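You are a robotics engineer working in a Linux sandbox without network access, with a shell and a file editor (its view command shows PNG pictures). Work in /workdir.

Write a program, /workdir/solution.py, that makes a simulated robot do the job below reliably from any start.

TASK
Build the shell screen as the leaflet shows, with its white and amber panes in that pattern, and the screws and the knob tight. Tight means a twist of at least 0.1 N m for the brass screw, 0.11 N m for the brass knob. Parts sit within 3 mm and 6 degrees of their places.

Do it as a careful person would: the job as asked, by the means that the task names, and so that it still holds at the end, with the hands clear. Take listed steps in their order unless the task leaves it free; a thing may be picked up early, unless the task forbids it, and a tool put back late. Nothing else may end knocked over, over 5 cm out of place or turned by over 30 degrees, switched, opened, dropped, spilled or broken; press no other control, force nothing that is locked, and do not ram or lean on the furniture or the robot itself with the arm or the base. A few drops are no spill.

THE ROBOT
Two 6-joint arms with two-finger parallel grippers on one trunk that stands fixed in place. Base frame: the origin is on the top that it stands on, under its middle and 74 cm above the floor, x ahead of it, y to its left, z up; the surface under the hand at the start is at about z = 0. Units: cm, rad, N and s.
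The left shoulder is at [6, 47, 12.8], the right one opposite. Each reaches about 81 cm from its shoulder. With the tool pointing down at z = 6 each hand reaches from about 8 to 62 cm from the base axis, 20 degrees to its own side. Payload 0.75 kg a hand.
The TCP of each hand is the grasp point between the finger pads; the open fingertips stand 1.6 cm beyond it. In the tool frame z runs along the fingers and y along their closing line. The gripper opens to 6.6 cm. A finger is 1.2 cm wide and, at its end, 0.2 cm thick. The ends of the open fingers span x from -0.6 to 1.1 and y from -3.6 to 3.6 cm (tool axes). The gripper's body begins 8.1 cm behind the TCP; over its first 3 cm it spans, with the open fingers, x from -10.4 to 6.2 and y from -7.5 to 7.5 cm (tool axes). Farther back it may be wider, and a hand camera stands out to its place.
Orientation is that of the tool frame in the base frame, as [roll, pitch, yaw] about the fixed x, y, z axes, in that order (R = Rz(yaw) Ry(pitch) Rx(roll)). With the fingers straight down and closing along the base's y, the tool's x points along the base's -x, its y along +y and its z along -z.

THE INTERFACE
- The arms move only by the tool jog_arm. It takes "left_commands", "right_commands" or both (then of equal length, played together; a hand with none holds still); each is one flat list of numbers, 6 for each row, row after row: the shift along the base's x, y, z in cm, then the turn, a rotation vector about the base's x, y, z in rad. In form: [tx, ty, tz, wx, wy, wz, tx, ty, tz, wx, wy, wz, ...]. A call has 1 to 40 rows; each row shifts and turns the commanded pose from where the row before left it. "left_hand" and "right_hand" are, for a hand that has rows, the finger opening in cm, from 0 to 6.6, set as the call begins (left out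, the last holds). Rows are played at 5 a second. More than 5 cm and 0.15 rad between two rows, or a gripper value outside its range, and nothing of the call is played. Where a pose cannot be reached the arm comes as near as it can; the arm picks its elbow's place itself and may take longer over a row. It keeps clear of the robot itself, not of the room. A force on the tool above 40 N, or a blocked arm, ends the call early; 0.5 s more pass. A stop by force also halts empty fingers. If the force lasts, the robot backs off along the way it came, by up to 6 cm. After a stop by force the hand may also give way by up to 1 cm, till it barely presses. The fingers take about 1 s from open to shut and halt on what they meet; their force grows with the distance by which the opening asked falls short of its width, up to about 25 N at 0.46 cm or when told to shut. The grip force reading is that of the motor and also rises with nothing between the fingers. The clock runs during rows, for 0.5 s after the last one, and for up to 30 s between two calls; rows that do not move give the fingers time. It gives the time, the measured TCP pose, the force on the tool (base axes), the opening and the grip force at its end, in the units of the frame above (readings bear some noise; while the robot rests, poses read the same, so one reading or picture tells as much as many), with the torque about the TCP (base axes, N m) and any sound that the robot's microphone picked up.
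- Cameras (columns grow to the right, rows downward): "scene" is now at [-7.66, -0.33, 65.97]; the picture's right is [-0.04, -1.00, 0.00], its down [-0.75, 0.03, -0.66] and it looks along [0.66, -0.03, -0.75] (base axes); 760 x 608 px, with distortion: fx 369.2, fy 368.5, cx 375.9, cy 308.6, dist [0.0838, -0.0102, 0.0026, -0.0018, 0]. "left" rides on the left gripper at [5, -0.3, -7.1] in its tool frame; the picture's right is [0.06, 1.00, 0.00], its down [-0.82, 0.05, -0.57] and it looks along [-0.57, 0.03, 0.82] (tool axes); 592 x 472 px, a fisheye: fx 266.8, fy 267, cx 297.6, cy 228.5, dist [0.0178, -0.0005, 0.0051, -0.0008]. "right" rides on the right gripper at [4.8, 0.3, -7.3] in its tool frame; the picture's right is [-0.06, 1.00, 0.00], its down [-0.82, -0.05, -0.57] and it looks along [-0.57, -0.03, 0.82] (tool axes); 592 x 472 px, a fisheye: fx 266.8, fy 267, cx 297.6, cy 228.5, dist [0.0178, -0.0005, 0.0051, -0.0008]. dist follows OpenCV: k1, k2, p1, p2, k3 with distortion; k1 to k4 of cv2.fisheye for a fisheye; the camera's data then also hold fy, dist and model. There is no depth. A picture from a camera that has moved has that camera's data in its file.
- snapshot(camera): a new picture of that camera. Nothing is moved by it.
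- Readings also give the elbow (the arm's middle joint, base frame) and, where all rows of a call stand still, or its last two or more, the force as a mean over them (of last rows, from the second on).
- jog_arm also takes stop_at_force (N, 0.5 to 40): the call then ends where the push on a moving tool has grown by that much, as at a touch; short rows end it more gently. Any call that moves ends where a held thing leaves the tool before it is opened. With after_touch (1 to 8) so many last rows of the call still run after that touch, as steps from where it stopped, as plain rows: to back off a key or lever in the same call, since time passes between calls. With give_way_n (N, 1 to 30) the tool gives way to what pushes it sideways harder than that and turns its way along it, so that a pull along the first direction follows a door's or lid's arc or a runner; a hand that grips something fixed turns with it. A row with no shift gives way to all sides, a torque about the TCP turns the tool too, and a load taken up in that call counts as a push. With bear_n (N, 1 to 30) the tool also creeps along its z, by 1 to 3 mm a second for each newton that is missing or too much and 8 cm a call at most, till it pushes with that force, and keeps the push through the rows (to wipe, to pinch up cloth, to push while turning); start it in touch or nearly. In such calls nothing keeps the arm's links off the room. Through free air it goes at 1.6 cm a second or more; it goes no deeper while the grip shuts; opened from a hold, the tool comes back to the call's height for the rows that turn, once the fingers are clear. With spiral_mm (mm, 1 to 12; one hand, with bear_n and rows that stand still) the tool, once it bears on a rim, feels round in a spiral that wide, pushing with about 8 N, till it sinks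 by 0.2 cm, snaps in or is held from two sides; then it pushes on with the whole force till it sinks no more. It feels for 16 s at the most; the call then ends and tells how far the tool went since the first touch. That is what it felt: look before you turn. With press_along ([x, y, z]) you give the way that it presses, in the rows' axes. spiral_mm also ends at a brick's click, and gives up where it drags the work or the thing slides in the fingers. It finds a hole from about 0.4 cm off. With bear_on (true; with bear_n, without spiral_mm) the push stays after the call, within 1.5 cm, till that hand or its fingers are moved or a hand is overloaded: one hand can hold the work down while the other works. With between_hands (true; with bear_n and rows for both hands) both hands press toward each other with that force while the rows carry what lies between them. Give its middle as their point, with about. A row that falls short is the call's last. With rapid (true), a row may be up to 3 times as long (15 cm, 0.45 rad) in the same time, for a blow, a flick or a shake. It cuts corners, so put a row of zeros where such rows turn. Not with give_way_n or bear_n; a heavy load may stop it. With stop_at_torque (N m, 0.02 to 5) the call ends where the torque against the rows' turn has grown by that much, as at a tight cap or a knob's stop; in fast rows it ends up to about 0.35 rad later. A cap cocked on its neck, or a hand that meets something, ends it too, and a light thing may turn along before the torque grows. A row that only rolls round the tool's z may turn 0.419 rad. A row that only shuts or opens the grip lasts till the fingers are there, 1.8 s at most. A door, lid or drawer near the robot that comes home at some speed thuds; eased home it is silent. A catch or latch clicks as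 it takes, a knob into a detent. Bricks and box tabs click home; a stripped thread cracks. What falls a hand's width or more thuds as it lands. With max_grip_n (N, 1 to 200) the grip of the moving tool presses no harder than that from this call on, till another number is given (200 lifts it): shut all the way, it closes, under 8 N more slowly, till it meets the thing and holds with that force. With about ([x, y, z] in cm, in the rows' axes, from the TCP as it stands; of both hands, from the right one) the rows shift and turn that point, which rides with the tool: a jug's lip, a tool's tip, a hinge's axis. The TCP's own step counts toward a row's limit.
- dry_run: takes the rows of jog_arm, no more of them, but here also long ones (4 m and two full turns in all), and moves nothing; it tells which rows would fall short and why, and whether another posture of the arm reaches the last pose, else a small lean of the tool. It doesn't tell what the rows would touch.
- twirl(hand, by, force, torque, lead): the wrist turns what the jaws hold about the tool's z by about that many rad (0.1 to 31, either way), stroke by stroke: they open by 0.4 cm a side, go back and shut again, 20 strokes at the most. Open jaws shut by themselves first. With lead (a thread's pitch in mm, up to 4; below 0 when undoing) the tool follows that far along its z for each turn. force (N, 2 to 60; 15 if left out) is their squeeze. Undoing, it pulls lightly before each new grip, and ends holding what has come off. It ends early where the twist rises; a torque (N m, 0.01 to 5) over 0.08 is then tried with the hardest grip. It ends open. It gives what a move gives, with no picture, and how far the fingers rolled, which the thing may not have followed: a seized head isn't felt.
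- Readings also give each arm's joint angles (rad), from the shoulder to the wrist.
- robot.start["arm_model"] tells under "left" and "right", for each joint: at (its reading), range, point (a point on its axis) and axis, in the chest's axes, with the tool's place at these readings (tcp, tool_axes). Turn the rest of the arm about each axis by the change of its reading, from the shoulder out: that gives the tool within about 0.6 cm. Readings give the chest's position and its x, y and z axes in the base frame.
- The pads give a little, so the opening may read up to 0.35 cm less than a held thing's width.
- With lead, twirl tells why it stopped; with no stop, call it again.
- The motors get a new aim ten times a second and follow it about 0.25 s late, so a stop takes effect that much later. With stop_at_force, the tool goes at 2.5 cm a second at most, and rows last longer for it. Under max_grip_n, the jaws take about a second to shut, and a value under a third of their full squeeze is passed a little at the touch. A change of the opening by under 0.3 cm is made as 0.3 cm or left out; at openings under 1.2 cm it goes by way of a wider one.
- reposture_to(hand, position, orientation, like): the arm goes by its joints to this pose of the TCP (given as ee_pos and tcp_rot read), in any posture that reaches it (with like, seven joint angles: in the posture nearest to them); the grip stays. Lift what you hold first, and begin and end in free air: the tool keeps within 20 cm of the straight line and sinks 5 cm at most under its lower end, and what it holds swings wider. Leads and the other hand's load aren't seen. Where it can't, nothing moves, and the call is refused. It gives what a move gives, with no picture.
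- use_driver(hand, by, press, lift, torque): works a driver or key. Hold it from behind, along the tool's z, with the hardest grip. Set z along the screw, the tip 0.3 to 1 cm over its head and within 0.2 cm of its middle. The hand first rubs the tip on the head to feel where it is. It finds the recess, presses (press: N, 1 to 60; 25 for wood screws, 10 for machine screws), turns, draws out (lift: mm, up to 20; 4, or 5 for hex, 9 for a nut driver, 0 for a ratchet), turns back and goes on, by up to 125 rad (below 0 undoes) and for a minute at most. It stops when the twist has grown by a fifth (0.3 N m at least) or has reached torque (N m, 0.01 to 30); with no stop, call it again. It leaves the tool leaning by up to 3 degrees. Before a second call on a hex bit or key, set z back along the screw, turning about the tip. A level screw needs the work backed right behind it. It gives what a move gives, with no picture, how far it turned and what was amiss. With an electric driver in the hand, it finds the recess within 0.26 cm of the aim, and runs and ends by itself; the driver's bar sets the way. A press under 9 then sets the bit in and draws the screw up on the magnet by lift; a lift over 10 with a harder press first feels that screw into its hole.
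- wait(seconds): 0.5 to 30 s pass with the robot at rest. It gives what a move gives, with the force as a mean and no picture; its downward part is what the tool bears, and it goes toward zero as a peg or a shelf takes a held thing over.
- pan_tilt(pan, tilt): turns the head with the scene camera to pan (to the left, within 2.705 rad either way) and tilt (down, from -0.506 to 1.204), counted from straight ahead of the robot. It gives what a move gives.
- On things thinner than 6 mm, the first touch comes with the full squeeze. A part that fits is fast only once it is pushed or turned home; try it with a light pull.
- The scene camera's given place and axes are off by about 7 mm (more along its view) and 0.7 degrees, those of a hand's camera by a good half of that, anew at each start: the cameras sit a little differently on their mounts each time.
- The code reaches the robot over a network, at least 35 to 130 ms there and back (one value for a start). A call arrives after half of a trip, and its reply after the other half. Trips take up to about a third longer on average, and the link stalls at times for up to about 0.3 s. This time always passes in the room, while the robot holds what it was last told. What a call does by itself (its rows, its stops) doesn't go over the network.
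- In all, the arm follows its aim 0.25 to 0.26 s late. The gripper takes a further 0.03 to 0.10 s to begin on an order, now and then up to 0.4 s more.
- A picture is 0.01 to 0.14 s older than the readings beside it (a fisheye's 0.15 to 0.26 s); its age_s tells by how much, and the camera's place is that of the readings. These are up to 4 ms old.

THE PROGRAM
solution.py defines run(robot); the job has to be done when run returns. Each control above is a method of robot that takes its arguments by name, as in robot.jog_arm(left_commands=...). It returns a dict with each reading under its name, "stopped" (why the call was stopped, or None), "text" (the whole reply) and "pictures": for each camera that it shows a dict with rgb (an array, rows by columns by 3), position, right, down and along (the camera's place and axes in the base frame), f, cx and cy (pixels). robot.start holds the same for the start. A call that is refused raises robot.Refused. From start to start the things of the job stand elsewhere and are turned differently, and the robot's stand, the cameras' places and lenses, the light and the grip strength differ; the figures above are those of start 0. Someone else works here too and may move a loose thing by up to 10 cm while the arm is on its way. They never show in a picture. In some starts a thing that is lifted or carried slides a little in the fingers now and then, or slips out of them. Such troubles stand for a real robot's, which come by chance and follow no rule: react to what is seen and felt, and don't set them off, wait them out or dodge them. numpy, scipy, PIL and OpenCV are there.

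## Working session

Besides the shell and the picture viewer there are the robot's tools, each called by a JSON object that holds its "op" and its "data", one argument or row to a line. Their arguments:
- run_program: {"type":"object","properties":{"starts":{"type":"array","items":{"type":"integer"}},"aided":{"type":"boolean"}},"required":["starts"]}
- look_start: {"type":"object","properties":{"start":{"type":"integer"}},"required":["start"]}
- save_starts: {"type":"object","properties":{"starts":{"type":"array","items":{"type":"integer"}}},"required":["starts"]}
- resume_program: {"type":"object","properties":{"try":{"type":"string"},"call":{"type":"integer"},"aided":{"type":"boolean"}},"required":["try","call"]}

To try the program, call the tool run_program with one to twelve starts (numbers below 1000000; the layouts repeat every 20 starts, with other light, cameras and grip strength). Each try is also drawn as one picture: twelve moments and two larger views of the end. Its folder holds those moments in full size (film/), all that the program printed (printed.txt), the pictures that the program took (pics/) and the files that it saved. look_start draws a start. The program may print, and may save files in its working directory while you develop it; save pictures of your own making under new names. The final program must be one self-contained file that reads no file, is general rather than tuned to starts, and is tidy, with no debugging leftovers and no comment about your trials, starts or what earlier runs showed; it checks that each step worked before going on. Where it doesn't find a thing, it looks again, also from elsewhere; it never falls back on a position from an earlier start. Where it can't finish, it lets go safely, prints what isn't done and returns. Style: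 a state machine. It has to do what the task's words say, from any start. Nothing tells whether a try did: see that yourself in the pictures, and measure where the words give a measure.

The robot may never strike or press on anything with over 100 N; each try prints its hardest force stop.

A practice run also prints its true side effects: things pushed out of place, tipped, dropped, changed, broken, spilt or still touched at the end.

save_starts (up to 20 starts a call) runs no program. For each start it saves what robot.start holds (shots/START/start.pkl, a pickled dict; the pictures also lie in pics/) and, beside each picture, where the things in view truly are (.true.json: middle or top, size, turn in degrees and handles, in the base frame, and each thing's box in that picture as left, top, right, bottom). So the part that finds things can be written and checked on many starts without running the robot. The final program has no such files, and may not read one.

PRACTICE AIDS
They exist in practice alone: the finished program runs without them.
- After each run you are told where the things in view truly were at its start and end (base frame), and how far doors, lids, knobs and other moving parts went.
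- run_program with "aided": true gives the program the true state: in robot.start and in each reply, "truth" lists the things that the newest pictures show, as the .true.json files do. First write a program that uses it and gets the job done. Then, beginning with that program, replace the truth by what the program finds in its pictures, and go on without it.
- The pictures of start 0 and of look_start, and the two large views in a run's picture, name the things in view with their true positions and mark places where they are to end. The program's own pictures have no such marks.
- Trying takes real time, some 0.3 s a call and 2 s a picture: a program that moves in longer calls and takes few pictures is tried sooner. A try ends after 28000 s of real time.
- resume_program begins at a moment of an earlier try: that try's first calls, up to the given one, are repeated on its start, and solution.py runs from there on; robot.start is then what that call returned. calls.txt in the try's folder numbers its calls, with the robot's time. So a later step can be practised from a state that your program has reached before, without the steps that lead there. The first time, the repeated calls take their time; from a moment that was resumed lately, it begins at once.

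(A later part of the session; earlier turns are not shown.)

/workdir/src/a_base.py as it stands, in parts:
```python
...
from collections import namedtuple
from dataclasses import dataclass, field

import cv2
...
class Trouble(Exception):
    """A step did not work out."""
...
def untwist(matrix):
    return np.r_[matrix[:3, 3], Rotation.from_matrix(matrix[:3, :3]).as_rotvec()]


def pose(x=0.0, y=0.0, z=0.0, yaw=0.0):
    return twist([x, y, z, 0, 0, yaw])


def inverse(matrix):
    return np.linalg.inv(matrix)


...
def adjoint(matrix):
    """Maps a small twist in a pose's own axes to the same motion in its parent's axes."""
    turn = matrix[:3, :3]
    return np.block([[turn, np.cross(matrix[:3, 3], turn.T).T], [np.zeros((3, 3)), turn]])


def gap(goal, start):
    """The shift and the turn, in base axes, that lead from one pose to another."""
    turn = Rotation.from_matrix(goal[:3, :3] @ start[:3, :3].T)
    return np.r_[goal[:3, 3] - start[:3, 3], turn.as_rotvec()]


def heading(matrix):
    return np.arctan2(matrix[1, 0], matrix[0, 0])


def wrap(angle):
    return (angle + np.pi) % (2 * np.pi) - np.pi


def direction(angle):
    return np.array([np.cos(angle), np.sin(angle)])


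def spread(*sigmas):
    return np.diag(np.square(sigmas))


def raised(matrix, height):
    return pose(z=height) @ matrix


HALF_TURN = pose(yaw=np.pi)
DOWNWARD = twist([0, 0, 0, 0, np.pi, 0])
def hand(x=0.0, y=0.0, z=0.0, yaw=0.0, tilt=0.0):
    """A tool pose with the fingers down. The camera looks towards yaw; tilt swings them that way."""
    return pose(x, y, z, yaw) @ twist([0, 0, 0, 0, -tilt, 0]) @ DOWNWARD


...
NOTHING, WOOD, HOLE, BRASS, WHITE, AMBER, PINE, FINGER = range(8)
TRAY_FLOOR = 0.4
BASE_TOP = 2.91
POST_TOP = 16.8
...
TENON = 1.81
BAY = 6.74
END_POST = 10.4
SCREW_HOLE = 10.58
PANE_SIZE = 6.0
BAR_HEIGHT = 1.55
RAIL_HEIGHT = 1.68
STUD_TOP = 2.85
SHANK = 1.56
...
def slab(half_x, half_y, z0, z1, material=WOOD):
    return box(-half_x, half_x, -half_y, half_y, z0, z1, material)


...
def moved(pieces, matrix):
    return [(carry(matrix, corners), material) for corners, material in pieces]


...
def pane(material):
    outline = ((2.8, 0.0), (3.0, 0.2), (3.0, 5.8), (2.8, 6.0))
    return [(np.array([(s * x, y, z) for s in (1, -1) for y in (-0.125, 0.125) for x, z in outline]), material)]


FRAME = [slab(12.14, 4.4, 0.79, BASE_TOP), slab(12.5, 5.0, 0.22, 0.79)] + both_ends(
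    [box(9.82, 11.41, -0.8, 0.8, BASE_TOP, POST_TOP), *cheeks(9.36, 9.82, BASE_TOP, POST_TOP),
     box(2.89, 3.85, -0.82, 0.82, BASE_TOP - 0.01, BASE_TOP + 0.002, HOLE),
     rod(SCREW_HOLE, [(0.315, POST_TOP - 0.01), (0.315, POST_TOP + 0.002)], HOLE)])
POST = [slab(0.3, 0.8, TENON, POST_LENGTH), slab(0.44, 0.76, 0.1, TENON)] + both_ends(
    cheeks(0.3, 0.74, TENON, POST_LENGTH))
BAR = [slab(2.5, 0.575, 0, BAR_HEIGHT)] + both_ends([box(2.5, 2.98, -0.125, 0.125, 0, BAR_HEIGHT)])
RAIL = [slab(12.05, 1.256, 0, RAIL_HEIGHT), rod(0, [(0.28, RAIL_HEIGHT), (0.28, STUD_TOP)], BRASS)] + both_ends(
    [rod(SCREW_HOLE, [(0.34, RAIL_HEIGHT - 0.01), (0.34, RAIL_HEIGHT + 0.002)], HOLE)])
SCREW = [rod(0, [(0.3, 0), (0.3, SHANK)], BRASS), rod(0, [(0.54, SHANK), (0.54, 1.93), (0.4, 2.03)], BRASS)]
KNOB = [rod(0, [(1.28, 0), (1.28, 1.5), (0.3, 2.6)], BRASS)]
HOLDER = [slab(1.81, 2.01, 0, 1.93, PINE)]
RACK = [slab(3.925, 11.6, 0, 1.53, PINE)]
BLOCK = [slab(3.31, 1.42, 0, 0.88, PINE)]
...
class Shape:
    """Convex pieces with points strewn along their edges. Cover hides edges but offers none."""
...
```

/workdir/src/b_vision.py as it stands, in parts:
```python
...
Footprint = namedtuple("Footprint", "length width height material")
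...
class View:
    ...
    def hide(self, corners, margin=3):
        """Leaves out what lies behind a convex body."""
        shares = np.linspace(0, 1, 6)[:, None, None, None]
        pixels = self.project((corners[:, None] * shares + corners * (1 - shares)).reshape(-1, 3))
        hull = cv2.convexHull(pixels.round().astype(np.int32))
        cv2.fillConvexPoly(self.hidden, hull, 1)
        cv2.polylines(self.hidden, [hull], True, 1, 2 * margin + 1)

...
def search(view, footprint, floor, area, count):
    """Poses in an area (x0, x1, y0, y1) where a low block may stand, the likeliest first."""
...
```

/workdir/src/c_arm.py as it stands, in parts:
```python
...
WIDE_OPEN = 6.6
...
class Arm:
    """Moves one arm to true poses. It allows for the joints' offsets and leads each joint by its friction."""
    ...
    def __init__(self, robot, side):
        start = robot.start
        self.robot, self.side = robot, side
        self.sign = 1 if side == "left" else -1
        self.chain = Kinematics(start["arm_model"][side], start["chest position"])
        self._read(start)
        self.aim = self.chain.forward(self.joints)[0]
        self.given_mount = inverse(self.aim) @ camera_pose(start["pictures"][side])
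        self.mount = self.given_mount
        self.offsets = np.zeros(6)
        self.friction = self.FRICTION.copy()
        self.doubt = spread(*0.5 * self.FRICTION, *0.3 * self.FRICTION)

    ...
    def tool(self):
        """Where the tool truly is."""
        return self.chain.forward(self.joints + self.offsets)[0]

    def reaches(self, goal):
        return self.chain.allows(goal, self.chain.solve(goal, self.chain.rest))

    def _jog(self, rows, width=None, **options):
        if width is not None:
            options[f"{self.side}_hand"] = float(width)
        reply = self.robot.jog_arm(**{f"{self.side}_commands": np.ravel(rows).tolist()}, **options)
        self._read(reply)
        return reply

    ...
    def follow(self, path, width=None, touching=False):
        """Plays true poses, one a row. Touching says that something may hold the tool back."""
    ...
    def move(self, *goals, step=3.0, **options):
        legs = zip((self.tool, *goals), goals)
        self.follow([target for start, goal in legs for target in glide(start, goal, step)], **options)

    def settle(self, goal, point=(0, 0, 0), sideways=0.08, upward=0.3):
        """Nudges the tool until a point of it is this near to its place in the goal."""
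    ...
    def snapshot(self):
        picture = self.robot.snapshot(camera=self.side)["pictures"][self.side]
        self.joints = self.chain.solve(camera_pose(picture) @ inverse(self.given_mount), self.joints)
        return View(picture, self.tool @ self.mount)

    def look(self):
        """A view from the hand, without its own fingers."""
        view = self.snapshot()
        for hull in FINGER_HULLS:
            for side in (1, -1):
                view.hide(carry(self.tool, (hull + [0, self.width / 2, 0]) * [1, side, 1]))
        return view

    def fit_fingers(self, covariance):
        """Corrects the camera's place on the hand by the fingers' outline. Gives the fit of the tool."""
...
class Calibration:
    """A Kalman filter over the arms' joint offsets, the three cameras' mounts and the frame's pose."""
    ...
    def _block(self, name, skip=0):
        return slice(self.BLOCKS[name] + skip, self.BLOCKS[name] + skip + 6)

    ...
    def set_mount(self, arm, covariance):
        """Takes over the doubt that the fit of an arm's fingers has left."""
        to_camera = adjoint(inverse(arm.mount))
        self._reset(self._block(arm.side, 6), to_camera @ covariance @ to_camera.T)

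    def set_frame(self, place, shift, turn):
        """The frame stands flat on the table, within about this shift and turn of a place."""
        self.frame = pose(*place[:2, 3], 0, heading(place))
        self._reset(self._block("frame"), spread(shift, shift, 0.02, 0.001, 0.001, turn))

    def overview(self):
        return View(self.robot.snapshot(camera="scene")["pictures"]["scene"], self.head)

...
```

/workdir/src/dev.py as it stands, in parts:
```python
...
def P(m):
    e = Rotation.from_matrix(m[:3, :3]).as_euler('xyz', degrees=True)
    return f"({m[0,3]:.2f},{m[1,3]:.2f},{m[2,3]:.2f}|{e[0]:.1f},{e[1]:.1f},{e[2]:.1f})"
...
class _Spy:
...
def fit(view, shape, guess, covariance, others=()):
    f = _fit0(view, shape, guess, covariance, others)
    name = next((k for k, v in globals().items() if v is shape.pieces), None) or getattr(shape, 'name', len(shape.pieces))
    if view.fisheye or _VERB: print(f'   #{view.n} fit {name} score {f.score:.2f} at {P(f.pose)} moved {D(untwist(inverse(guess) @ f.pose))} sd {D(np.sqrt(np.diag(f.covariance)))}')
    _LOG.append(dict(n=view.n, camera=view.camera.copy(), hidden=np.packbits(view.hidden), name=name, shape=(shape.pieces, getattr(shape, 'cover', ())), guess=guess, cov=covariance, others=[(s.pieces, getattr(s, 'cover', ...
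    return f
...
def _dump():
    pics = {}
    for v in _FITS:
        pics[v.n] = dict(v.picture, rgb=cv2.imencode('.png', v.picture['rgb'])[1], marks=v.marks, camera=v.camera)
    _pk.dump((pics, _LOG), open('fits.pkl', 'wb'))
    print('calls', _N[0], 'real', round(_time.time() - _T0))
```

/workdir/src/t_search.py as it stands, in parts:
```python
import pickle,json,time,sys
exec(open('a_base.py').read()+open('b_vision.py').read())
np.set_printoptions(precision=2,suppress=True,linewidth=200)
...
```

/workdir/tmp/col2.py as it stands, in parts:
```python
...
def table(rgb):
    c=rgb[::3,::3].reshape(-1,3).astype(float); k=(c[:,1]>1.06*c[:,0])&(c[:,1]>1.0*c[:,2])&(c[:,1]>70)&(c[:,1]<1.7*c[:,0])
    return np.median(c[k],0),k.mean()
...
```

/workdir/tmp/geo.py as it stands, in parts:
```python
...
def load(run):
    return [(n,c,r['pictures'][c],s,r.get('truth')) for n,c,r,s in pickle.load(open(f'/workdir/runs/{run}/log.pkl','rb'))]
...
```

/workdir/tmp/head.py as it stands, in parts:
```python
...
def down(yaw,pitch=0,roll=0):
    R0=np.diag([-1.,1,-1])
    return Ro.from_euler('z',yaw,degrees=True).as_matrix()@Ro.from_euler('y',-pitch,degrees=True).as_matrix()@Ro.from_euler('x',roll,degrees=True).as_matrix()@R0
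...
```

View /workdir/tmp/a.png

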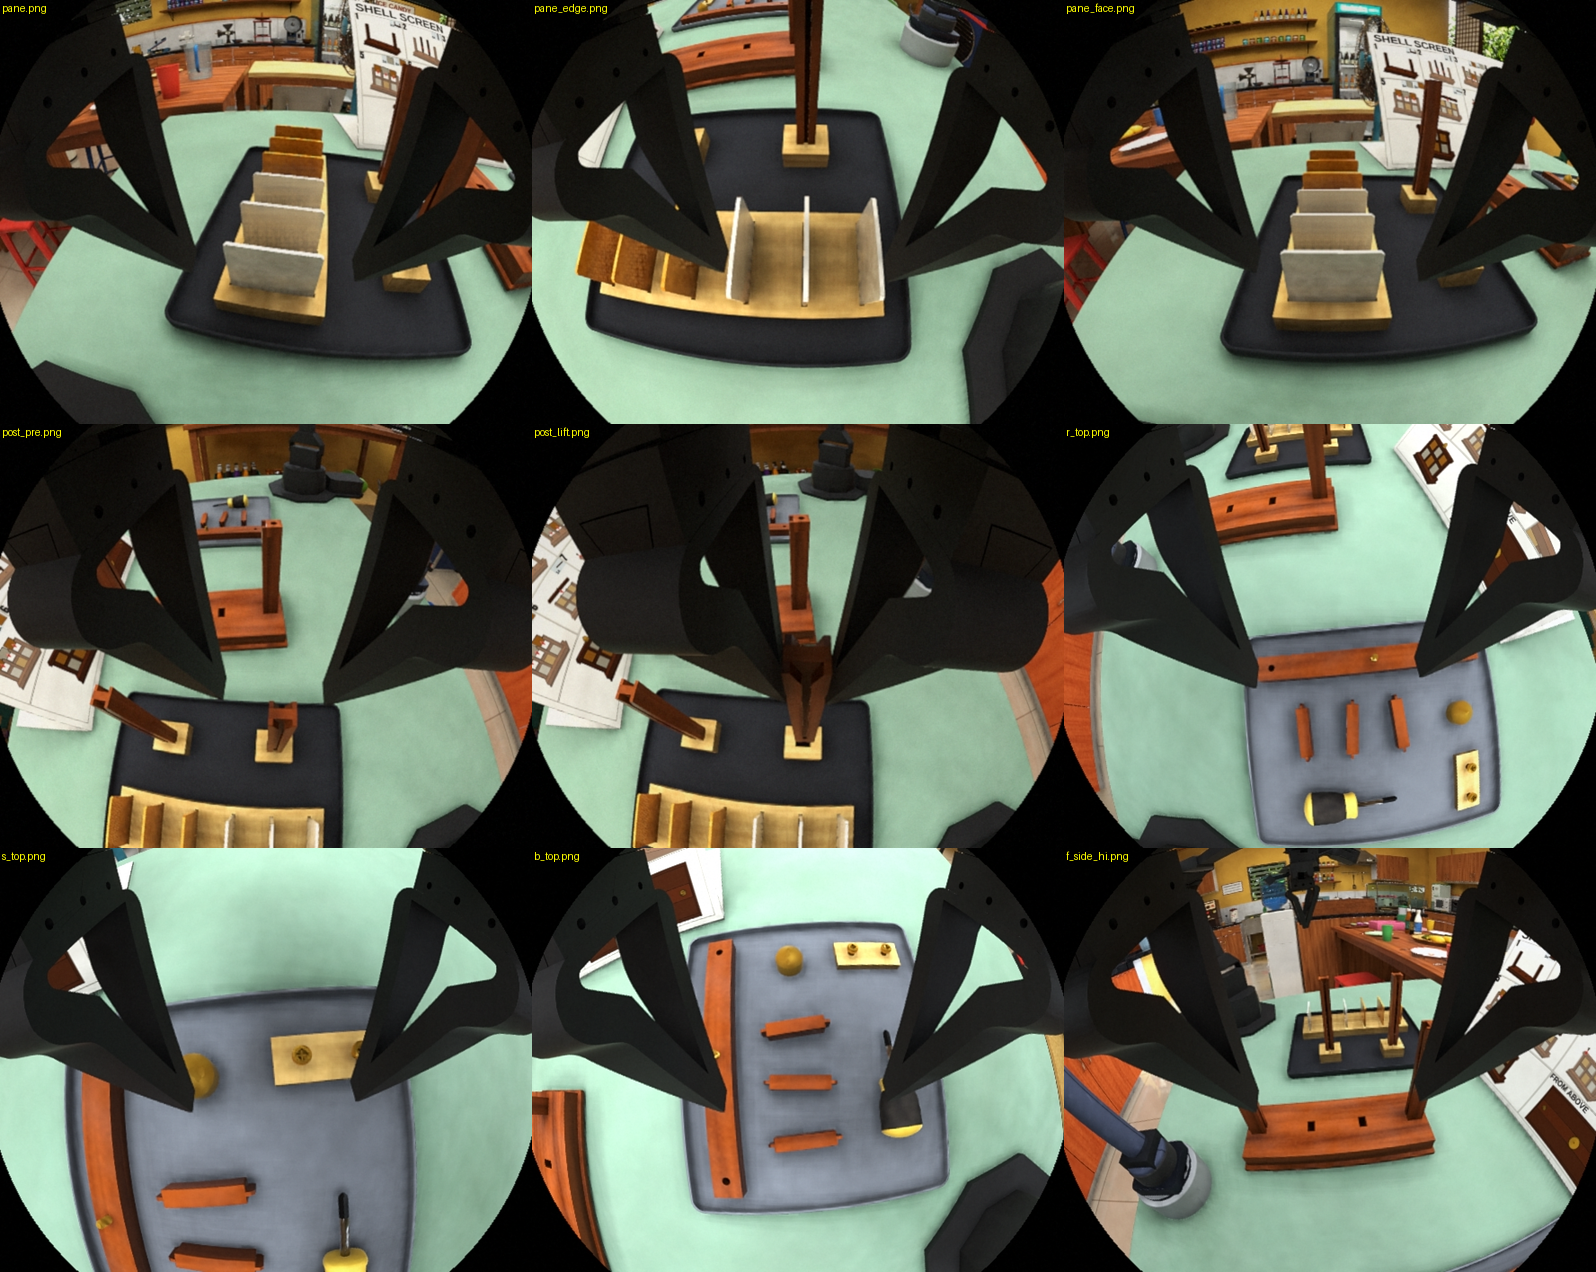

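```bash
cd /workdir/src; cat > d_job.py <<'E'
# ---------------------------------------------------------------------------------------------
# The parts and the leaflet's steps
# ---------------------------------------------------------------------------------------------

# What a search looks for, and the places on it where parts may stand.
Stand = namedtuple("Stand", "footprint pieces places")
# hold: the TCP's height over the part's foot. thickness: its size between the fingers.
# entry: the height of its foot where it first meets the screen. twist: N m that make it tight.
Kind = namedtuple("Kind", "name side pieces stand hold thickness entry twist", defaults=[None])
Step = namedtuple("Step", "kind seat")

RAIL_FOOT = POST_TOP - 0.4
RAIL_TOP = RAIL_FOOT + RAIL_HEIGHT
ON_RACK = Stand(Footprint(23.2, 7.85, 1.5, PINE), RACK, [pose(x, 0, 0, np.pi / 2) for x in range(-10, 11, 4)])

GROOVED_POST = Kind("post", "left", POST,
                    Stand(Footprint(3.7, 4, 1.9, PINE), HOLDER, [pose(z=0.08), pose(z=0.08, yaw=np.pi / 2)]),
                    14.7, 1.6, BASE_TOP)
WHITE_PANE = Kind("white pane", "left", pane(WHITE), ON_RACK, 6.4, 0.25, POST_TOP)
AMBER_PANE = Kind("amber pane", "left", pane(AMBER), ON_RACK, 6.4, 0.25, POST_TOP)
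CROSS_BAR = Kind("cross bar", "right", BAR, Stand(Footprint(5.4, 1.4, 1.55, WOOD), [], [pose()]),
                 2.1, 1.15, POST_TOP)
TOP_RAIL = Kind("top rail", "right", RAIL, Stand(Footprint(24.1, 2.5, 1.7, WOOD), [], [pose()]),
                2.05, 2.5, POST_TOP)
BRASS_SCREW = Kind("screw", "right", SCREW, Stand(Footprint(6.6, 2.8, 0.9, PINE), BLOCK, [pose(-1.745), pose(1.745)]),
                   3.1, 1.08, RAIL_TOP, 0.1)
BRASS_KNOB = Kind("knob", "right", KNOB, Stand(Footprint(2.4, 2.4, 2.0, BRASS), [], [pose()]),
                  2.0, 2.56, RAIL_FOOT + STUD_TOP, 0.11)


def across_bays(kinds, height):
    return [Step(kind, pose(x, 0, height)) for kind, x in zip(kinds, (-BAY, 0, BAY))]


LEAFLET = [Step(GROOVED_POST, pose(x, 0, BASE_TOP - TENON)) for x in (-BAY / 2, BAY / 2)]
LEAFLET += across_bays([WHITE_PANE, AMBER_PANE, WHITE_PANE], BASE_TOP)
LEAFLET += across_bays([CROSS_BAR] * 3, BASE_TOP + PANE_SIZE)
LEAFLET += across_bays([AMBER_PANE, WHITE_PANE, AMBER_PANE], BASE_TOP + PANE_SIZE + BAR_HEIGHT)
LEAFLET += [Step(TOP_RAIL, pose(z=RAIL_FOOT))]
LEAFLET += [Step(BRASS_SCREW, pose(x, 0, RAIL_TOP - SHANK)) for x in (-SCREW_HOLE, SCREW_HOLE)]
LEAFLET += [Step(BRASS_KNOB, pose(z=RAIL_TOP))]


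# ---------------------------------------------------------------------------------------------
# The job
# ---------------------------------------------------------------------------------------------

State = Enum("State", "CALIBRATE PARK FIND GRASP CARRY INSERT FASTEN CHECK RECOVER FINISH DONE")

PAD_MIDDLE = 0.35
NEAR_END = np.array([12.5, 0.0])
SWING = 0.2
TOW_HEIGHT = 14.5
CLEAR_HEIGHT = 23.0
LOWEST_IN_BAY = 13.2


def tow_path(end, goal, least_pull):
    """Poses of the frame's held end as it is drawn to a point. The other end trails behind."""
    path, point, yaw = [], end[:2, 3].copy(), heading(end)
    while np.linalg.norm(goal - point) > 0.05 and len(path) < 80:
        off_axis = wrap(np.arctan2(*(goal - point)[::-1]) - yaw)
        off_axis = np.clip(off_axis, -np.arccos(least_pull), np.arccos(least_pull))
        length = min(0.8, np.linalg.norm(goal - point))
        point = point + length * direction(yaw + off_axis)
        yaw += length * np.sin(off_axis) / (2 * END_POST)
        path.append(pose(*point, 0, yaw))
    return path


class Job:
    """The state machine. Each state's method does its work and gives the next state."""

    def __init__(self, robot):
        self.robot = robot
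        self.arms = {side: Arm(robot, side) for side in ("left", "right")}
        self.world = Calibration(robot, self.arms)
        self.screen = Shape(FRAME)
        self.done = 0
        self.part = None
        self.held = None
        self.held_doubt = None

    def run(self, state=State.CALIBRATE):
        while state is not State.DONE:
            state = getattr(self, state.name.lower())()

    @property
    def step(self):
        return LEAFLET[self.done]

    @property
    def kind(self):
        return self.step.kind

    @property
    def arm(self):
        return self.arms[self.kind.side]

    @property
    def seat(self):
        return self.world.frame @ self.step.seat

    # ----- Ways through the room

    def travel(self, arm, goal, height=CLEAR_HEIGHT, **options):
        """Up, across and down."""
        ends = [raised(end, max(0, height - end[2, 3])) for end in (arm.tool, goal)]
        arm.move(*ends, goal, **options)

    def withdraw(self, arm):
        """Parks an arm where it is out of the other's way and out of the head's view."""
        rest = hand(22, 31 * arm.sign, 26, -0.6 * arm.sign)
        if np.linalg.norm(gap(rest, arm.tool)[:3]) > 2:
            self.travel(arm, rest, width=WIDE_OPEN)

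    # ----- The frame

    def find_frame(self):
        view = self.world.overview()
        for guess in search(view, Footprint(24.5, 9.2, 2.9, WOOD), 0, (8, 52, -24, 24), 2):
            self.world.set_frame(guess, 0.5, 0.04)
            if self.world.sight_frame(view, self.screen):
                return
        raise Trouble("the frame is not to be seen")

    def sight_frame(self, arm):
        if not self.world.sight_frame(arm.look(), self.screen, arm):
            raise Trouble("the frame is not where it was")

    def calibrate(self):
        for arm in self.arms.values():
            self.travel(arm, hand(10, 22 * arm.sign, 6, 0, -0.4))
            covariance = spread(0.35, 0.35, 0.35, 0.008, 0.008, 0.008)
            for width in (WIDE_OPEN, 2):
                arm.grip(width)
                covariance = arm.fit_fingers(covariance).covariance
            self.world.set_mount(arm, covariance)
            self.withdraw(arm)
        self.find_frame()
        for arm in self.arms.values():
            middle = self.world.frame[:2, 3]
            ahead = np.arctan2(*(middle - arm.shoulder)[::-1])
            for turn, distance, tilt, height in ((0.5, 18, 0.45, 22), (0, 12, 0.1, 23), (-0.5, 18, 0.3, 27)):
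                yaw = ahead + turn * arm.sign
                arm.move(hand(*(middle - distance * direction(yaw)), height, yaw, tilt))
                self.sight_frame(arm)
            self.withdraw(arm)
        return State.PARK

    def plan_tow(self, end, goal, least_pull):
        """The arm, and its grip on an end post, that can draw it farthest along its way."""
        path = tow_path(end, goal, least_pull)
        plans = []
        for tilt, yaw, arm in itertools.product((0, 0.2, 0.4), (0, np.pi), self.arms.values()):
            grip = hand(0, 0, TOW_HEIGHT, yaw, tilt)
            if arm.reaches(raised(end @ grip, 5.5)):
                count = len(list(itertools.takewhile(lambda place: arm.reaches(place @ grip), path)))
                plans.append((count, arm, grip))
        if not plans:
            raise Trouble("the frame is out of reach")
        return max(plans, key=lambda plan: plan[0])

    def tow(self, which, goal, least_pull):
        """Draws the near (-1) or the far (1) end post towards a point."""
        post = pose(which * END_POST, 0, 0, np.pi * (which < 0))
        _, arm, grip = self.plan_tow(self.world.frame @ post, goal, least_pull)
        self.travel(arm, raised(self.world.frame @ post @ grip, 5.5), height=20.5, width=5)
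        self.sight_frame(arm)
        end = self.world.frame @ post
        arm.move(raised(end @ grip, 2), end @ grip)
        arm.settle(end @ grip, sideways=0.15)
        arm.grip(0)
        if not 1.2 < arm.width < 1.9:
            raise Trouble("the fingers missed the frame's post")
        path = list(itertools.takewhile(arm.reaches, (place @ grip for place in tow_path(end, goal, least_pull))))
        arm.follow(path, touching=True)
        self.world.set_frame(arm.tool @ inverse(grip) @ inverse(post), 0.6, 0.06)
        arm.grip(5)
        arm.move(raised(arm.tool, 5.5))
        self.sight_frame(arm)
        self.withdraw(arm)

    def park(self):
        """Brings the frame close, with its far end on the side of the arm that is to work."""
        for _ in range(6):
            near, far = carry(self.world.frame, [(-END_POST, 0, 0), (END_POST, 0, 0)])[:, :2]
            far_goal = near + 2 * END_POST * direction(SWING * self.arm.sign - near[1] / (2 * END_POST))
            if self.done == 0 and np.linalg.norm(far - NEAR_END) < np.linalg.norm(near - NEAR_END):
                self.world.turn_frame_round()
            elif np.linalg.norm(near - NEAR_END) > 1.6:
                self.tow(-1, NEAR_END, 0.25)
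            elif np.linalg.norm(far - far_goal) > 1.0:
                self.tow(1, far_goal, -1)
            else:
                return State.FIND
        raise Trouble("the frame would not go where the arms reach it")

    # ----- Fetching a part

    def grasp_pose(self, place):
        """The hand's pose for a part that lies or is to sit at a place."""
        return place @ hand(PAD_MIDDLE * (self.kind.twist is None), 0, self.kind.hold)

    def facing(self, place):
        """The same place, turned as the part's symmetry allows so that the arm takes it best."""
        ahead = np.arctan2(*(place[:2, 3] - self.arm.shoulder)[::-1])
        if self.kind.twist:
            return pose(*place[:3, 3], ahead)
        return place @ HALF_TURN if np.cos(heading(place) - ahead) < 0 else place

    def candidates(self, view):
        """Where a view shows parts of the wanted kind, with their stands, the likeliest first."""
        stand, shape = self.kind.stand, Shape(self.kind.pieces)
        for corners, _ in (slab(12.5, 5, 0, BASE_TOP), slab(12.1, 1.3, 0, 21)):
            view.hide(carry(self.world.frame, corners))
        area = (8, 54, *sorted((5 * self.arm.sign, 54 * self.arm.sign)))
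        found = []
        for rough in search(view, stand.footprint, TRAY_FLOOR, area, 5):
            others = []
            covariance = spread(0.4, 0.4, 0.05, 0.01, 0.01, 0.06)
            if stand.pieces:
                rough = fit(view, Shape(stand.pieces), rough, covariance).pose
                others, covariance = [(Shape(stand.pieces), rough)], spread(0.2, 0.2, 0.05, 0.01, 0.01, 0.04)
            fits = [fit(view, shape, rough @ place, covariance, others) for place in stand.places]
            found += [(each.score, each.pose, others) for each in fits if each.score > 0.4]
        return sorted(found, key=lambda each: -each[0])

    def find(self):
        shape = Shape(self.kind.pieces)
        found = self.candidates(self.world.overview())
        if self.kind is GROOVED_POST:
            found.sort(key=lambda each: (each[0] < 0.6, round(each[1][0, 3] / 5)))
        for _, guess, others in found[:4]:
            guess = self.facing(guess)
            self.travel(self.arm, raised(self.grasp_pose(guess), 6), width=self.kind.thickness + 3)
            close = fit(self.arm.look(), shape, guess, spread(0.4, 0.4, 0.08, 0.01, 0.01, 0.08), others)
            if close.score > 0.5:
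                self.part, self.others = self.facing(close.pose), others
                return State.GRASP
        raise Trouble(f"no {self.kind.name} is to be found")

    def sight_held(self, view):
        """Fits the part in the fingers."""
        slip = spread(0.15, 0.02, 0.1, 0.005, 0.03, 0.005)
        found = fit(view, Shape(self.kind.pieces), self.arm.tool @ self.held, slip, [(self.screen, self.world.frame)])
        if found.score > 0.4:
            self.held = inverse(self.arm.tool) @ found.pose

    def grasp(self):
        arm, kind = self.arm, self.kind
        arm.move(raised(self.grasp_pose(self.part), 3), width=kind.thickness + 2)
        close = fit(arm.look(), Shape(kind.pieces), self.part, spread(0.2, 0.2, 0.08, 0.01, 0.01, 0.03), self.others)
        if close.score < 0.5:
            raise Trouble(f"the {kind.name} is gone")
        self.part = pose(*close.pose[:3, 3], heading(close.pose))
        goal = self.grasp_pose(self.part)
        arm.move(raised(goal, 0.8), step=1)
        arm.move(goal, step=0.6)
        arm.settle(goal, sideways=0.1, upward=0.15)
        taken = inverse(self.part) @ arm.tool
        arm.grip(0)
        if not kind.thickness - 0.4 < arm.width < kind.thickness + 0.2:
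            raise Trouble(f"the fingers missed the {kind.name}")
        self.held = inverse(hand(taken[0, 3], 0, taken[2, 3]))
        arm.move(raised(arm.tool, 4), step=1)
        self.sight_held(arm.look())
        return State.CARRY

    # ----- Fitting a part

    def over_seat(self, height, shift=(0, 0)):
        """The hand's pose that holds the part over its seat, with its foot at a height."""
        return self.seat @ pose(*shift, height - self.step.seat[2, 3]) @ inverse(self.held)

    def aim_at_seat(self):
        """Looks at the part in the fingers and at the screen."""
        view = self.arm.look()
        self.sight_held(view)
        for corners, _ in self.kind.pieces:
            view.hide(carry(self.arm.tool @ self.held, corners))
        self.world.loosen_frame(0.05, 0.004)
        if not self.world.sight_frame(view, self.screen, self.arm):
            print("no frame")

    def carry(self):
        arm, kind = self.arm, self.kind
        hover = self.over_seat(kind.entry + 1.6)
        if kind is GROOVED_POST:
            beside = self.over_seat(kind.entry + 1.6, (0, 8))
            self.travel(arm, beside, height=hover[2, 3])
            arm.move(hover)
        else:
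            self.travel(arm, hover, height=hover[2, 3] + 0.8)
        self.aim_at_seat()
        return State.INSERT

    def foot(self):
        """Where the held part's foot is, in the axes of its seat, with its height over the table."""
        return (inverse(self.seat) @ self.arm.tool @ self.held)[:3, 3] + [0, 0, self.step.seat[2, 3]]

    def insert(self):
        arm, kind = self.arm, self.kind
        for attempt in range(4):
            arm.move(self.over_seat(kind.entry + 0.6), step=0.6)
            arm.settle(self.over_seat(kind.entry + 0.6), self.held[:3, 3])
            self.aim_at_seat()
            arm.settle(self.over_seat(kind.entry + 0.5), self.held[:3, 3])
            depth = max(kind.entry - 1.3, self.step.seat[2, 3] - 0.4)
            arm.move(self.over_seat(depth), step=0.4, touching=True)
            print("foot", self.foot())
            if kind.twist:
                return State.FASTEN
            if self.foot()[2] < max(kind.entry - 0.8, self.step.seat[2, 3] + 0.15):
                break
            arm.move(self.over_seat(kind.entry + 1.5), step=0.6)
        else:
            raise Trouble(f"the {kind.name} would not go in")
        lowest = self.step.seat[2, 3] - 0.8
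        if kind is not GROOVED_POST:
            lowest = max(lowest, LOWEST_IN_BAY - kind.hold)
        arm.move(self.over_seat(lowest), step=0.8, touching=True)
        print("foot", self.foot())
        arm.snapshot()
        arm.grip(kind.thickness + 1.5)
        arm.move(raised(arm.tool, max(3, 21 - arm.tool[2, 3])), step=1.5)
        return State.CHECK

    def fasten(self):
        raise Trouble("not yet")

    def check(self):
        arm, kind = self.arm, self.kind
        self.travel(arm, self.world.frame @ hand(0, 17 * arm.sign, 22, -arm.sign * np.pi / 2, 0.2), width=WIDE_OPEN)
        view = arm.look()
        self.world.loosen_frame(0.1, 0.008)
        self.world.sight_frame(view, self.screen, arm)
        found = fit(view, Shape(kind.pieces), self.seat, spread(0.1, 0.05, 0.4, 0.01, 0.02, 0.01),
                    [(self.screen, self.world.frame)])
        print("CHECK", kind.name, found.score, untwist(inverse(self.seat) @ found.pose))
        self.withdraw(arm)
        self.done += 1
        built = [piece for step in LEAFLET[:self.done] for piece in moved(step.kind.pieces, step.seat)]
        self.screen = Shape(FRAME + [p for p in built if p[1] == WOOD], [p for p in built if p[1] != WOOD])
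        return State.PARK if self.done < len(LEAFLET) else State.DONE


def run(robot):
    Job(robot).run()
E
python3 - <<'E'
import re
p='a_base.py'; s=open(p).read()
s=s.replace("from dataclasses import dataclass, field\n","from enum import Enum\n")
s=s.replace("RACK = [slab(3.925, 11.6, 0, 1.53, PINE)]","RACK = [slab(11.6, 3.925, 0, 1.53, PINE)]")
open(p,'w').write(s)
p='c_arm.py'; s=open(p).read()
s=s.replace("""        self.sign = 1 if side == "left" else -1
""","""        self.sign = 1 if side == "left" else -1
        self.shoulder = np.array([6, 47 * self.sign])
""")
s=s.replace("""    def overview(self):""","""    def loosen_frame(self, shift, turn):
        \"\"\"The frame may have been nudged by about this much.\"\"\"
        self.doubt[self._block("frame"), self._block("frame")] += spread(shift, shift, 0, 0, 0, turn)

    def turn_frame_round(self):
        \"\"\"Swaps the names of the frame's two like ends.\"\"\"
        self.frame = self.frame @ HALF_TURN
        swap = block_diag(np.eye(self.BLOCKS["frame"]), adjoint(HALF_TURN))
        self.doubt = swap @ self.doubt @ swap.T

    def overview(self):""")
open(p,'w').write(s)
E
cat > x2.py <<'E'
def _state(job):
    for a in job.arms.values(): a.robot = None
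    r = job.robot; job.robot = job.world.robot = None
    cls = (Job, Arm, Calibration, Kinematics, Shape)
    def enc(o):
        if isinstance(o, cls): return ('obj', type(o).__name__, {k: enc(v) for k, v in vars(o).items() if not (type(o) is Calibration and k == 'arms')})
        if isinstance(o, dict): return {k: enc(v) for k, v in o.items()}
        if type(o) in (list, tuple): return type(o)(enc(v) for v in o)
        if isinstance(o, Enum): return ('enum', o.name)
        return o
    b = _pk.dumps(enc(job))
    job.robot = job.world.robot = r
    for a in job.arms.values(): a.robot = r
    return b
def _restore(b, robot):
    def dec(o):
        if type(o) is tuple and o and isinstance(o[0], str) and o[0] == 'obj':
            x = object.__new__(globals()[o[1]]); x.__dict__.update({k: dec(v) for k, v in o[2].items()}); return x
        if type(o) is tuple and o and isinstance(o[0], str) and o[0] == 'enum': return State[o[1]]
        if isinstance(o, dict): return {k: dec(v) for k, v in o.items()}
        if type(o) in (list, tuple): return type(o)(dec(v) for v in o)
        return o
    job = dec(_pk.loads(b)); job.robot = job.world.robot = robot; job.world.arms = job.arms
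    for a in job.arms.values(): a.robot = robot
    return job
_STATES = {}
def _wrap_state(name):
    f = getattr(Job, name)
    def g(job):
        if job.done >= _UNTIL: return State.DONE
        _STATES[_N[0]] = (name, _state(job))
        print(f'== #{_N[0]} t={job.robot.last["time_s"]:.0f} {name.upper()} step {job.done} {LEAFLET[min(job.done, len(LEAFLET) - 1)].kind.name} frame {P(job.world.frame)}')
        return f(job)
    setattr(Job, name, g)
for _s in State:
    if hasattr(Job, _s.name.lower()): _wrap_state(_s.name.lower())
def run(robot):
    robot = _Spy(robot)
    try:
        if _RESUME:
            _N[0], name, b = _RESUME
            job = _restore(_zl.decompress(_b64.b64decode(b)), robot)
            _after_resume(job)
            job.run(State[name.upper()])
        else: Job(robot).run()
    except Exception: _tb.print_exc(file=__import__('sys').stdout)
    _pk.dump(_STATES, open('states.pkl', 'wb'))
    _dump()
def _after_resume(job): pass
E
cat > ../build.py <<'E'
#!/usr/bin/env python3
"""build.py [-u UNTIL] [-r RUN CALL] [-x extra.py] [-f]"""
import argparse,pickle,base64,zlib,glob
p=argparse.ArgumentParser();p.add_argument('-u',type=int,default=99);p.add_argument('-r',nargs=2);p.add_argument('-x');p.add_argument('-f',action='store_true');a=p.parse_args()
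rd=lambda f:open('/workdir/src/'+f).read()
s='\n\n'.join(rd(f).rstrip('\n')+'\n' for f in ['a_base.py','b_vision.py','c_arm.py','d_job.py'])
if not a.f:
    res=None
    if a.r:
        st=pickle.load(open(glob.glob(f'/workdir/runs/{a.r[0]}*/states.pkl')[0],'rb')); n,b=st[int(a.r[1])]
        res=(int(a.r[1]),n,base64.b64encode(zlib.compress(b)).decode()); print('resume at',n)
    s+=rd('dev.py')+f'_UNTIL = {a.u}\n_RESUME = {res!r}\n'+rd('x2.py')+(rd(a.x) if a.x else '')
open('/workdir/solution.py','w').write(s); compile(s,'solution.py','exec')
E
chmod +x ../build.py; cd ..; ./build.py -u 5
cat > src/t_tow.py <<'E'
import pickle,json,sys,types
exec(''.join(open('/workdir/src/'+f).read() for f in ['a_base.py','b_vision.py','c_arm.py','d_job.py']))
np.set_printoptions(precision=1,suppress=True,linewidth=200)
for k in range(20):
    s=pickle.load(open(f'/workdir/shots/{k}/start.pkl','rb')); tr=json.load(open(f'/workdir/shots/{k}/pics/000_scene.true.json'))['things']
    job=Job(types.SimpleNamespace(start=s)); f=tr[0]
    job.world.frame=pose(*f['centre'][:2],0,np.radians(f['yaw']))
    out=[]
    def tow(which,goal,lp):
        post = pose(which * END_POST, 0, 0, np.pi * (which < 0)); end=job.world.frame@post
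        n,arm,grip=job.plan_tow(end,goal,lp); path=tow_path(end,goal,lp)
        job.world.frame=path[n-1]@inverse(post)
        h=untwist(grip@DOWNWARD)
        out.append(f"{which}:{arm.side[0]} y{np.degrees(heading(end@grip@DOWNWARD)):.0f} t{np.arccos(-grip[2,2]):.1f} {n}/{len(path)} ->{np.degrees(heading(job.world.frame)):.0f}")
    job.tow=tow
    try:
        for d in (0,5,8):
            job.done=d; job.park(); out.append('|')
    except Trouble as e: out.append(str(e))
    print(k,*out)
E
python3 src/t_tow.py
```

```text
0 -1:l y-4 t0.0 15/15 ->5 1:l y5 t0.0 3/3 ->11 | 1:l y11 t0.2 11/11 ->-11 | 1:r y-11 t0.2 11/11 ->11 |
1 -1:l y-22 t0.0 17/17 ->0 1:l y0 t0.2 6/6 ->11 | 1:l y11 t0.2 11/11 ->-11 | 1:r y-11 t0.2 11/11 ->11 |
2 -1:l y-155 t0.0 16/16 ->12 | 1:l y12 t0.2 11/11 ->-11 | 1:r y-11 t0.2 11/11 ->11 |
3 -1:l y-89 t0.0 80/80 ->-25 -1:r y-25 t0.0 80/80 ->108 -1:r y108 t0.0 6/6 ->-67 the frame would not go where the arms reach it
4 -1:l y-87 t0.0 80/80 ->-19 -1:l y-19 t0.4 80/80 ->-148 -1:l y-148 t0.0 6/6 ->27 the frame would not go where the arms reach it
5 -1:l y-178 t0.0 13/13 ->3 1:l y3 t0.0 4/4 ->11 | 1:l y11 t0.2 11/11 ->-11 | 1:r y-11 t0.2 11/11 ->11 |
6 -1:l y-46 t0.0 14/14 ->-19 1:r y-19 t0.2 14/14 ->11 | 1:l y11 t0.2 11/11 ->-12 | 1:r y-12 t0.2 11/11 ->11 |
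7 -1:l y-75 t0.0 35/35 ->-13 1:r y-13 t0.2 11/11 ->11 | 1:l y11 t0.2 11/11 ->-12 | 1:r y-12 t0.2 11/11 ->11 |
8 -1:l y-56 t0.0 27/27 ->-9 1:r y-9 t0.2 10/10 ->11 | 1:l y11 t0.2 11/11 ->-11 | 1:r y-11 t0.2 11/11 ->11 |
9 -1:r y56 t0.0 31/31 ->-4 1:l y-4 t0.2 7/7 ->11 | 1:l y11 t0.2 11/11 ->-11 | 1:r y-11 t0.2 11/11 ->11 |
10 -1:r y178 t0.0 13/13 ->-8 1:r y-8 t0.2 9/9 ->11 | 1:l y11 t0.2 11/11 ->-11 | 1:r y-11 t0.2 11/11 ->11 |
11 -1:l y-20 t0.0 18/18 ->1 1:l y1 t0.2 5/5 ->11 | 1:l y11 t0.2 11/11 ->-11 | 1:r y-11 t0.2 11/11 ->11 |
12 -1:r y61 t0.0 25/25 ->9 | 1:l y9 t0.2 10/10 ->-11 | 1:r y-11 t0.2 11/11 ->11 |
13 -1:r y168 t0.0 10/10 ->-16 1:r y-16 t0.2 13/13 ->11 | 1:l y11 t0.2 11/11 ->-12 | 1:r y-12 t0.2 11/11 ->11 |
14 -1:l y-172 t0.0 17/17 ->5 1:l y5 t0.0 3/3 ->11 | 1:l y11 t0.2 11/11 ->-11 | 1:r y-11 t0.2 11/11 ->11 |
15 -1:r y153 t0.0 11/11 ->-17 1:r y-17 t0.2 13/13 ->11 | 1:l y11 t0.2 11/11 ->-12 | 1:r y-12 t0.2 11/11 ->11 |
16 -1:r y47 t0.0 19/19 ->9 1:l y9 t0.0 2/2 ->11 | 1:l y11 t0.2 11/11 ->-11 | 1:r y-11 t0.2 11/11 ->11 |
17 -1:r y4 t0.0 16/16 ->-12 1:r y-12 t0.2 11/11 ->11 | 1:l y11 t0.2 11/11 ->-11 | 1:r y-11 t0.2 11/11 ->11 |
18 -1:r y29 t0.0 13/13 ->8 1:l y8 t0.0 2/2 ->11 | 1:l y11 t0.2 11/11 ->-11 | 1:r y-11 t0.2 11/11 ->11 |
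19 -1:r y159 t0.0 18/18 ->-18 1:r y-18 t0.2 13/13 ->11 | 1:l y11 t0.2 11/11 ->-12 | 1:r y-12 t0.2 11/11 ->11 |
```

```bash
cd /workdir/src; python3 - <<'E'
p='d_job.py'; s=open(p).read()
a=s.index("def tow_path"); b=s.index("class Job:")
s=s[:a]+'''def tow_path(frame, post, goal):
    """Poses of the frame as its end post (at x = post) is drawn to a point and the other end trails.

    A long tow keeps some pull on the frame, which takes the trailing end away from the trays.
    """
    path, point, yaw = [], carry(frame, (post, 0, 0))[:2], heading(frame)
    outward = np.pi * (post < 0)
    while (distance := np.linalg.norm(goal - point)) > 0.05:
        off_axis = wrap(np.arctan2(*(goal - point)[::-1]) - yaw - outward)
        if distance > 13:
            off_axis = np.clip(off_axis, -1.3, 1.3)
        point = point + min(0.8, distance) * direction(yaw + outward + off_axis)
        yaw += min(0.8, distance) * np.sin(off_axis) / (2 * END_POST)
        path.append(pose(*point, 0, yaw) @ pose(-post))
    return path


'''+s[b:]
a=s.index("    def plan_tow"); b=s.index("    def park")
s=s[:a]+'''    def plan_tow(self, post, goal):
        """The arm, and its grip on an end post, that can draw it farthest along its way."""
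        frame, plans = self.world.frame, []
        for tilt, arm in itertools.product((0, 0.2, 0.4), self.arms.values()):
            grip = hand(post, 0, TOW_HEIGHT, 0, tilt)
            if arm.reaches(raised(frame @ grip, 5.5)):
                path = arm.within_reach(place @ grip for place in tow_path(frame, post, goal))
                plans.append((len(path), arm, grip))
        if not plans:
            raise Trouble("the frame is out of reach")
        return max(plans, key=lambda plan: plan[0])[1:]

    def tow(self, post, goal):
        """Draws the end post at x = post towards a point."""
        arm, grip = self.plan_tow(post, goal)
        self.travel(arm, raised(self.world.frame @ grip, 5.5), height=20, width=5)
        self.sight_frame(arm)
        frame = self.world.frame
        arm.move(raised(frame @ grip, 2), frame @ grip)
        arm.settle(frame @ grip, sideways=0.15)
        arm.grip(0)
        if not 1.2 < arm.width < 1.9:
            raise Trouble("the fingers missed the frame's post")
        arm.follow(arm.within_reach(place @ grip for place in tow_path(frame, post, goal)), touching=True)
        self.world.set_frame(arm.tool @ inverse(grip), 0.6, 0.06)
        arm.grip(5)
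        arm.move(raised(arm.tool, 5.5))
        self.sight_frame(arm)
        self.withdraw(arm)

'''+s[b:]
s=s.replace("self.tow(-1, NEAR_END, 0.25)","self.tow(-END_POST, NEAR_END)").replace("self.tow(1, far_goal, -1)","self.tow(END_POST, far_goal)")
open(p,'w').write(s)
p='c_arm.py'; s=open(p).read()
s=s.replace('''    def _jog(self''','''    def within_reach(self, path):
        """A path up to its first pose that is out of reach."""
        return list(itertools.takewhile(self.reaches, path))

    def _jog(self''')
open(p,'w').write(s)
E
cat > t_tow.py <<'E'
import pickle,json,sys,types
exec(''.join(open('/workdir/src/'+f).read() for f in ['a_base.py','b_vision.py','c_arm.py','d_job.py']))
np.set_printoptions(precision=1,suppress=True,linewidth=200)
C=np.array([(x,y,0) for x in np.linspace(-12.5,12.5,11) for y in (-5,5)])
for k in range(20):
    s=pickle.load(open(f'/workdir/shots/{k}/start.pkl','rb')); tr=json.load(open(f'/workdir/shots/{k}/pics/000_scene.true.json'))['things']
    job=Job(types.SimpleNamespace(start=s)); f=tr[0]
    job.world.frame=pose(*f['centre'][:2],0,np.radians(f['yaw']))
    out=[]; G=lambda n:[pose(*t['centre'][:2],0,np.radians(t['yaw'])) for t in tr if n in t['name']]
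    rail=G('rail')[0]; posts=sorted(G('post'),key=lambda p:p[0,3]); lt=pose(*(posts[0][:2,3]+posts[1][:2,3])/2,0,heading(posts[0])+np.pi/2)
    def clear(F):
        p=carry(F,C); a=carry(inverse(rail),p); b=carry(inverse(lt),p)
        return np.maximum(a[:,1]-4,abs(a[:,0])-14).min(), np.maximum(-b[:,1]-4.5,abs(b[:,0])-14).min()
    out.append(str(np.array(clear(job.world.frame))))
    def tow(post,goal):
        F=job.world.frame; arm,grip=job.plan_tow(post,goal); path=tow_path(F,post,goal); n=len(arm.within_reach(p@grip for p in path))
        job.world.frame=path[n-1]
        out.append(f"{post:.0f}:{arm.side[0]} y{np.degrees(heading(F)):.0f} t{np.arccos(-grip[2,2]):.1f} {n}/{len(path)} ->{np.degrees(heading(job.world.frame)):.0f} {np.min([clear(p) for p in path],0)}")
    job.tow=tow
    try:
        for d in (0,5):
            job.done=d; job.park(); out.append('|')
    except Trouble as e: out.append(str(e))
    print(k,*out)
E
python3 t_tow.py
```

```text
0 [14.3  6.7] -10:l y-4 t0.0 15/15 ->5 [9.7 6.8] 10:l y5 t0.0 3/3 ->11 [9.8 6.4] | 10:l y11 t0.2 11/11 ->-11 [8.1 7.2] |
1 [10.4  4.8] -10:l y-22 t0.0 17/17 ->0 [8.8 5.2] 10:l y0 t0.2 6/6 ->11 [8.8 5.8] | 10:l y11 t0.2 11/11 ->-11 [6.9 6.6] |
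2 [4.  2.9] -10:l y25 t0.0 16/16 ->12 [3.8 3.2] | 10:l y12 t0.2 11/11 ->-11 [1.1 9. ] |
3 [2.9 4.8] -10:l y-89 t0.0 29/29 ->-27 [2.9 2.1] 10:r y-27 t0.2 18/18 ->11 [4.2 5.4] | 10:l y11 t0.2 11/11 ->-12 [9.2 6.2] |
4 [8.2 4. ] -10:l y-87 t0.0 31/31 ->-21 [8.3 2.3] 10:r y-21 t0.2 15/15 ->11 [9.6 6.4] | 10:l y11 t0.2 11/11 ->-12 [12.3  7.2] |
5 [8.9 6. ] -10:l y2 t0.0 13/13 ->3 [7.8 6.1] 10:l y3 t0.0 4/4 ->11 [7.7 3.1] | 10:l y11 t0.2 11/11 ->-11 [4.3 4. ] |
6 [4.8 5.6] -10:l y-46 t0.0 14/14 ->-19 [4.9 5.9] 10:r y-19 t0.2 14/14 ->11 [7.9 6.6] | 10:l y11 t0.2 11/11 ->-12 [9.9 7.4] |
7 [4.2 4.5] -10:l y-75 t0.0 35/35 ->-13 [4.2 4.1] 10:r y-13 t0.2 11/11 ->11 [10.9  6.5] | 10:l y11 t0.2 11/11 ->-11 [10.5  7.3] |
8 [2.7 3.3] -10:l y-56 t0.0 27/27 ->-9 [2.8 3.5] 10:r y-9 t0.2 10/10 ->11 [8.9 6.7] | 10:l y11 t0.2 11/11 ->-11 [7.3 7.6] |
9 [4.1 3.9] -10:r y56 t0.0 31/31 ->-4 [4.2 4. ] 10:l y-4 t0.2 7/7 ->11 [17.9  0.8] | 10:l y11 t0.2 11/11 ->-11 [14.6  1.6] |
10 [ 9.2 10.9] -10:l y-2 t0.0 13/13 ->-8 [ 9.4 11. ] 10:r y-8 t0.2 9/9 ->11 [11.   4.8] | 10:l y11 t0.2 11/11 ->-11 [8.8 5.6] |
11 [16.4  4.9] -10:l y-20 t0.0 18/18 ->1 [16.3  5.2] 10:l y1 t0.2 5/5 ->11 [16.1  6.3] | 10:l y11 t0.2 11/11 ->-11 [13.2  7.1] |
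12 [3.9 3.9] -10:r y61 t0.0 25/25 ->9 [3.7 4. ] | 10:l y9 t0.2 10/10 ->-11 [11.1  6.7] |
13 [ 6.9 11.3] -10:l y-12 t0.0 10/10 ->-16 [7.1 7.7] 10:r y-16 t0.2 13/13 ->11 [10.1  4.8] | 10:l y11 t0.2 11/11 ->-12 [10.8  5.7] |
14 [ 6.5 11.6] -10:l y8 t0.0 17/17 ->5 [ 5.2 11.7] 10:l y5 t0.0 3/3 ->11 [ 5.6 11.1] | 10:l y11 t0.2 11/11 ->-11 [ 3.3 11.9] |
15 [ 6.9 11. ] -10:l y-27 t0.0 11/11 ->-17 [ 7.2 11.2] 10:r y-17 t0.2 13/13 ->11 [10.5  4.6] | 10:l y11 t0.2 11/11 ->-12 [11.9  5.4] |
16 [2.2 4.8] -10:r y47 t0.0 19/19 ->9 [2.5 4.9] | 10:l y9 t0.2 10/10 ->-11 [7.9 7.3] |
17 [ 4.8 13.3] -10:r y4 t0.0 16/16 ->-12 [ 5.1 11.1] 10:r y-12 t0.2 11/11 ->11 [9.5 5. ] | 10:l y11 t0.2 11/11 ->-11 [9.4 5.8] |
18 [2.2 4.4] -10:r y29 t0.0 13/13 ->8 [2.4 4.6] 10:l y8 t0.0 2/2 ->11 [7.3 5.1] | 10:l y11 t0.2 11/11 ->-11 [5.8 5.9] |
19 [ 6.1 14. ] -10:r y-21 t0.0 18/18 ->-18 [ 6.3 13.2] 10:r y-18 t0.2 13/13 ->11 [10.3  5.4] | 10:l y11 t0.2 11/11 ->-12 [11.8  6.2] |
```

```bash
cd /workdir; ./build.py -u 5
```

```text
(no output)
```

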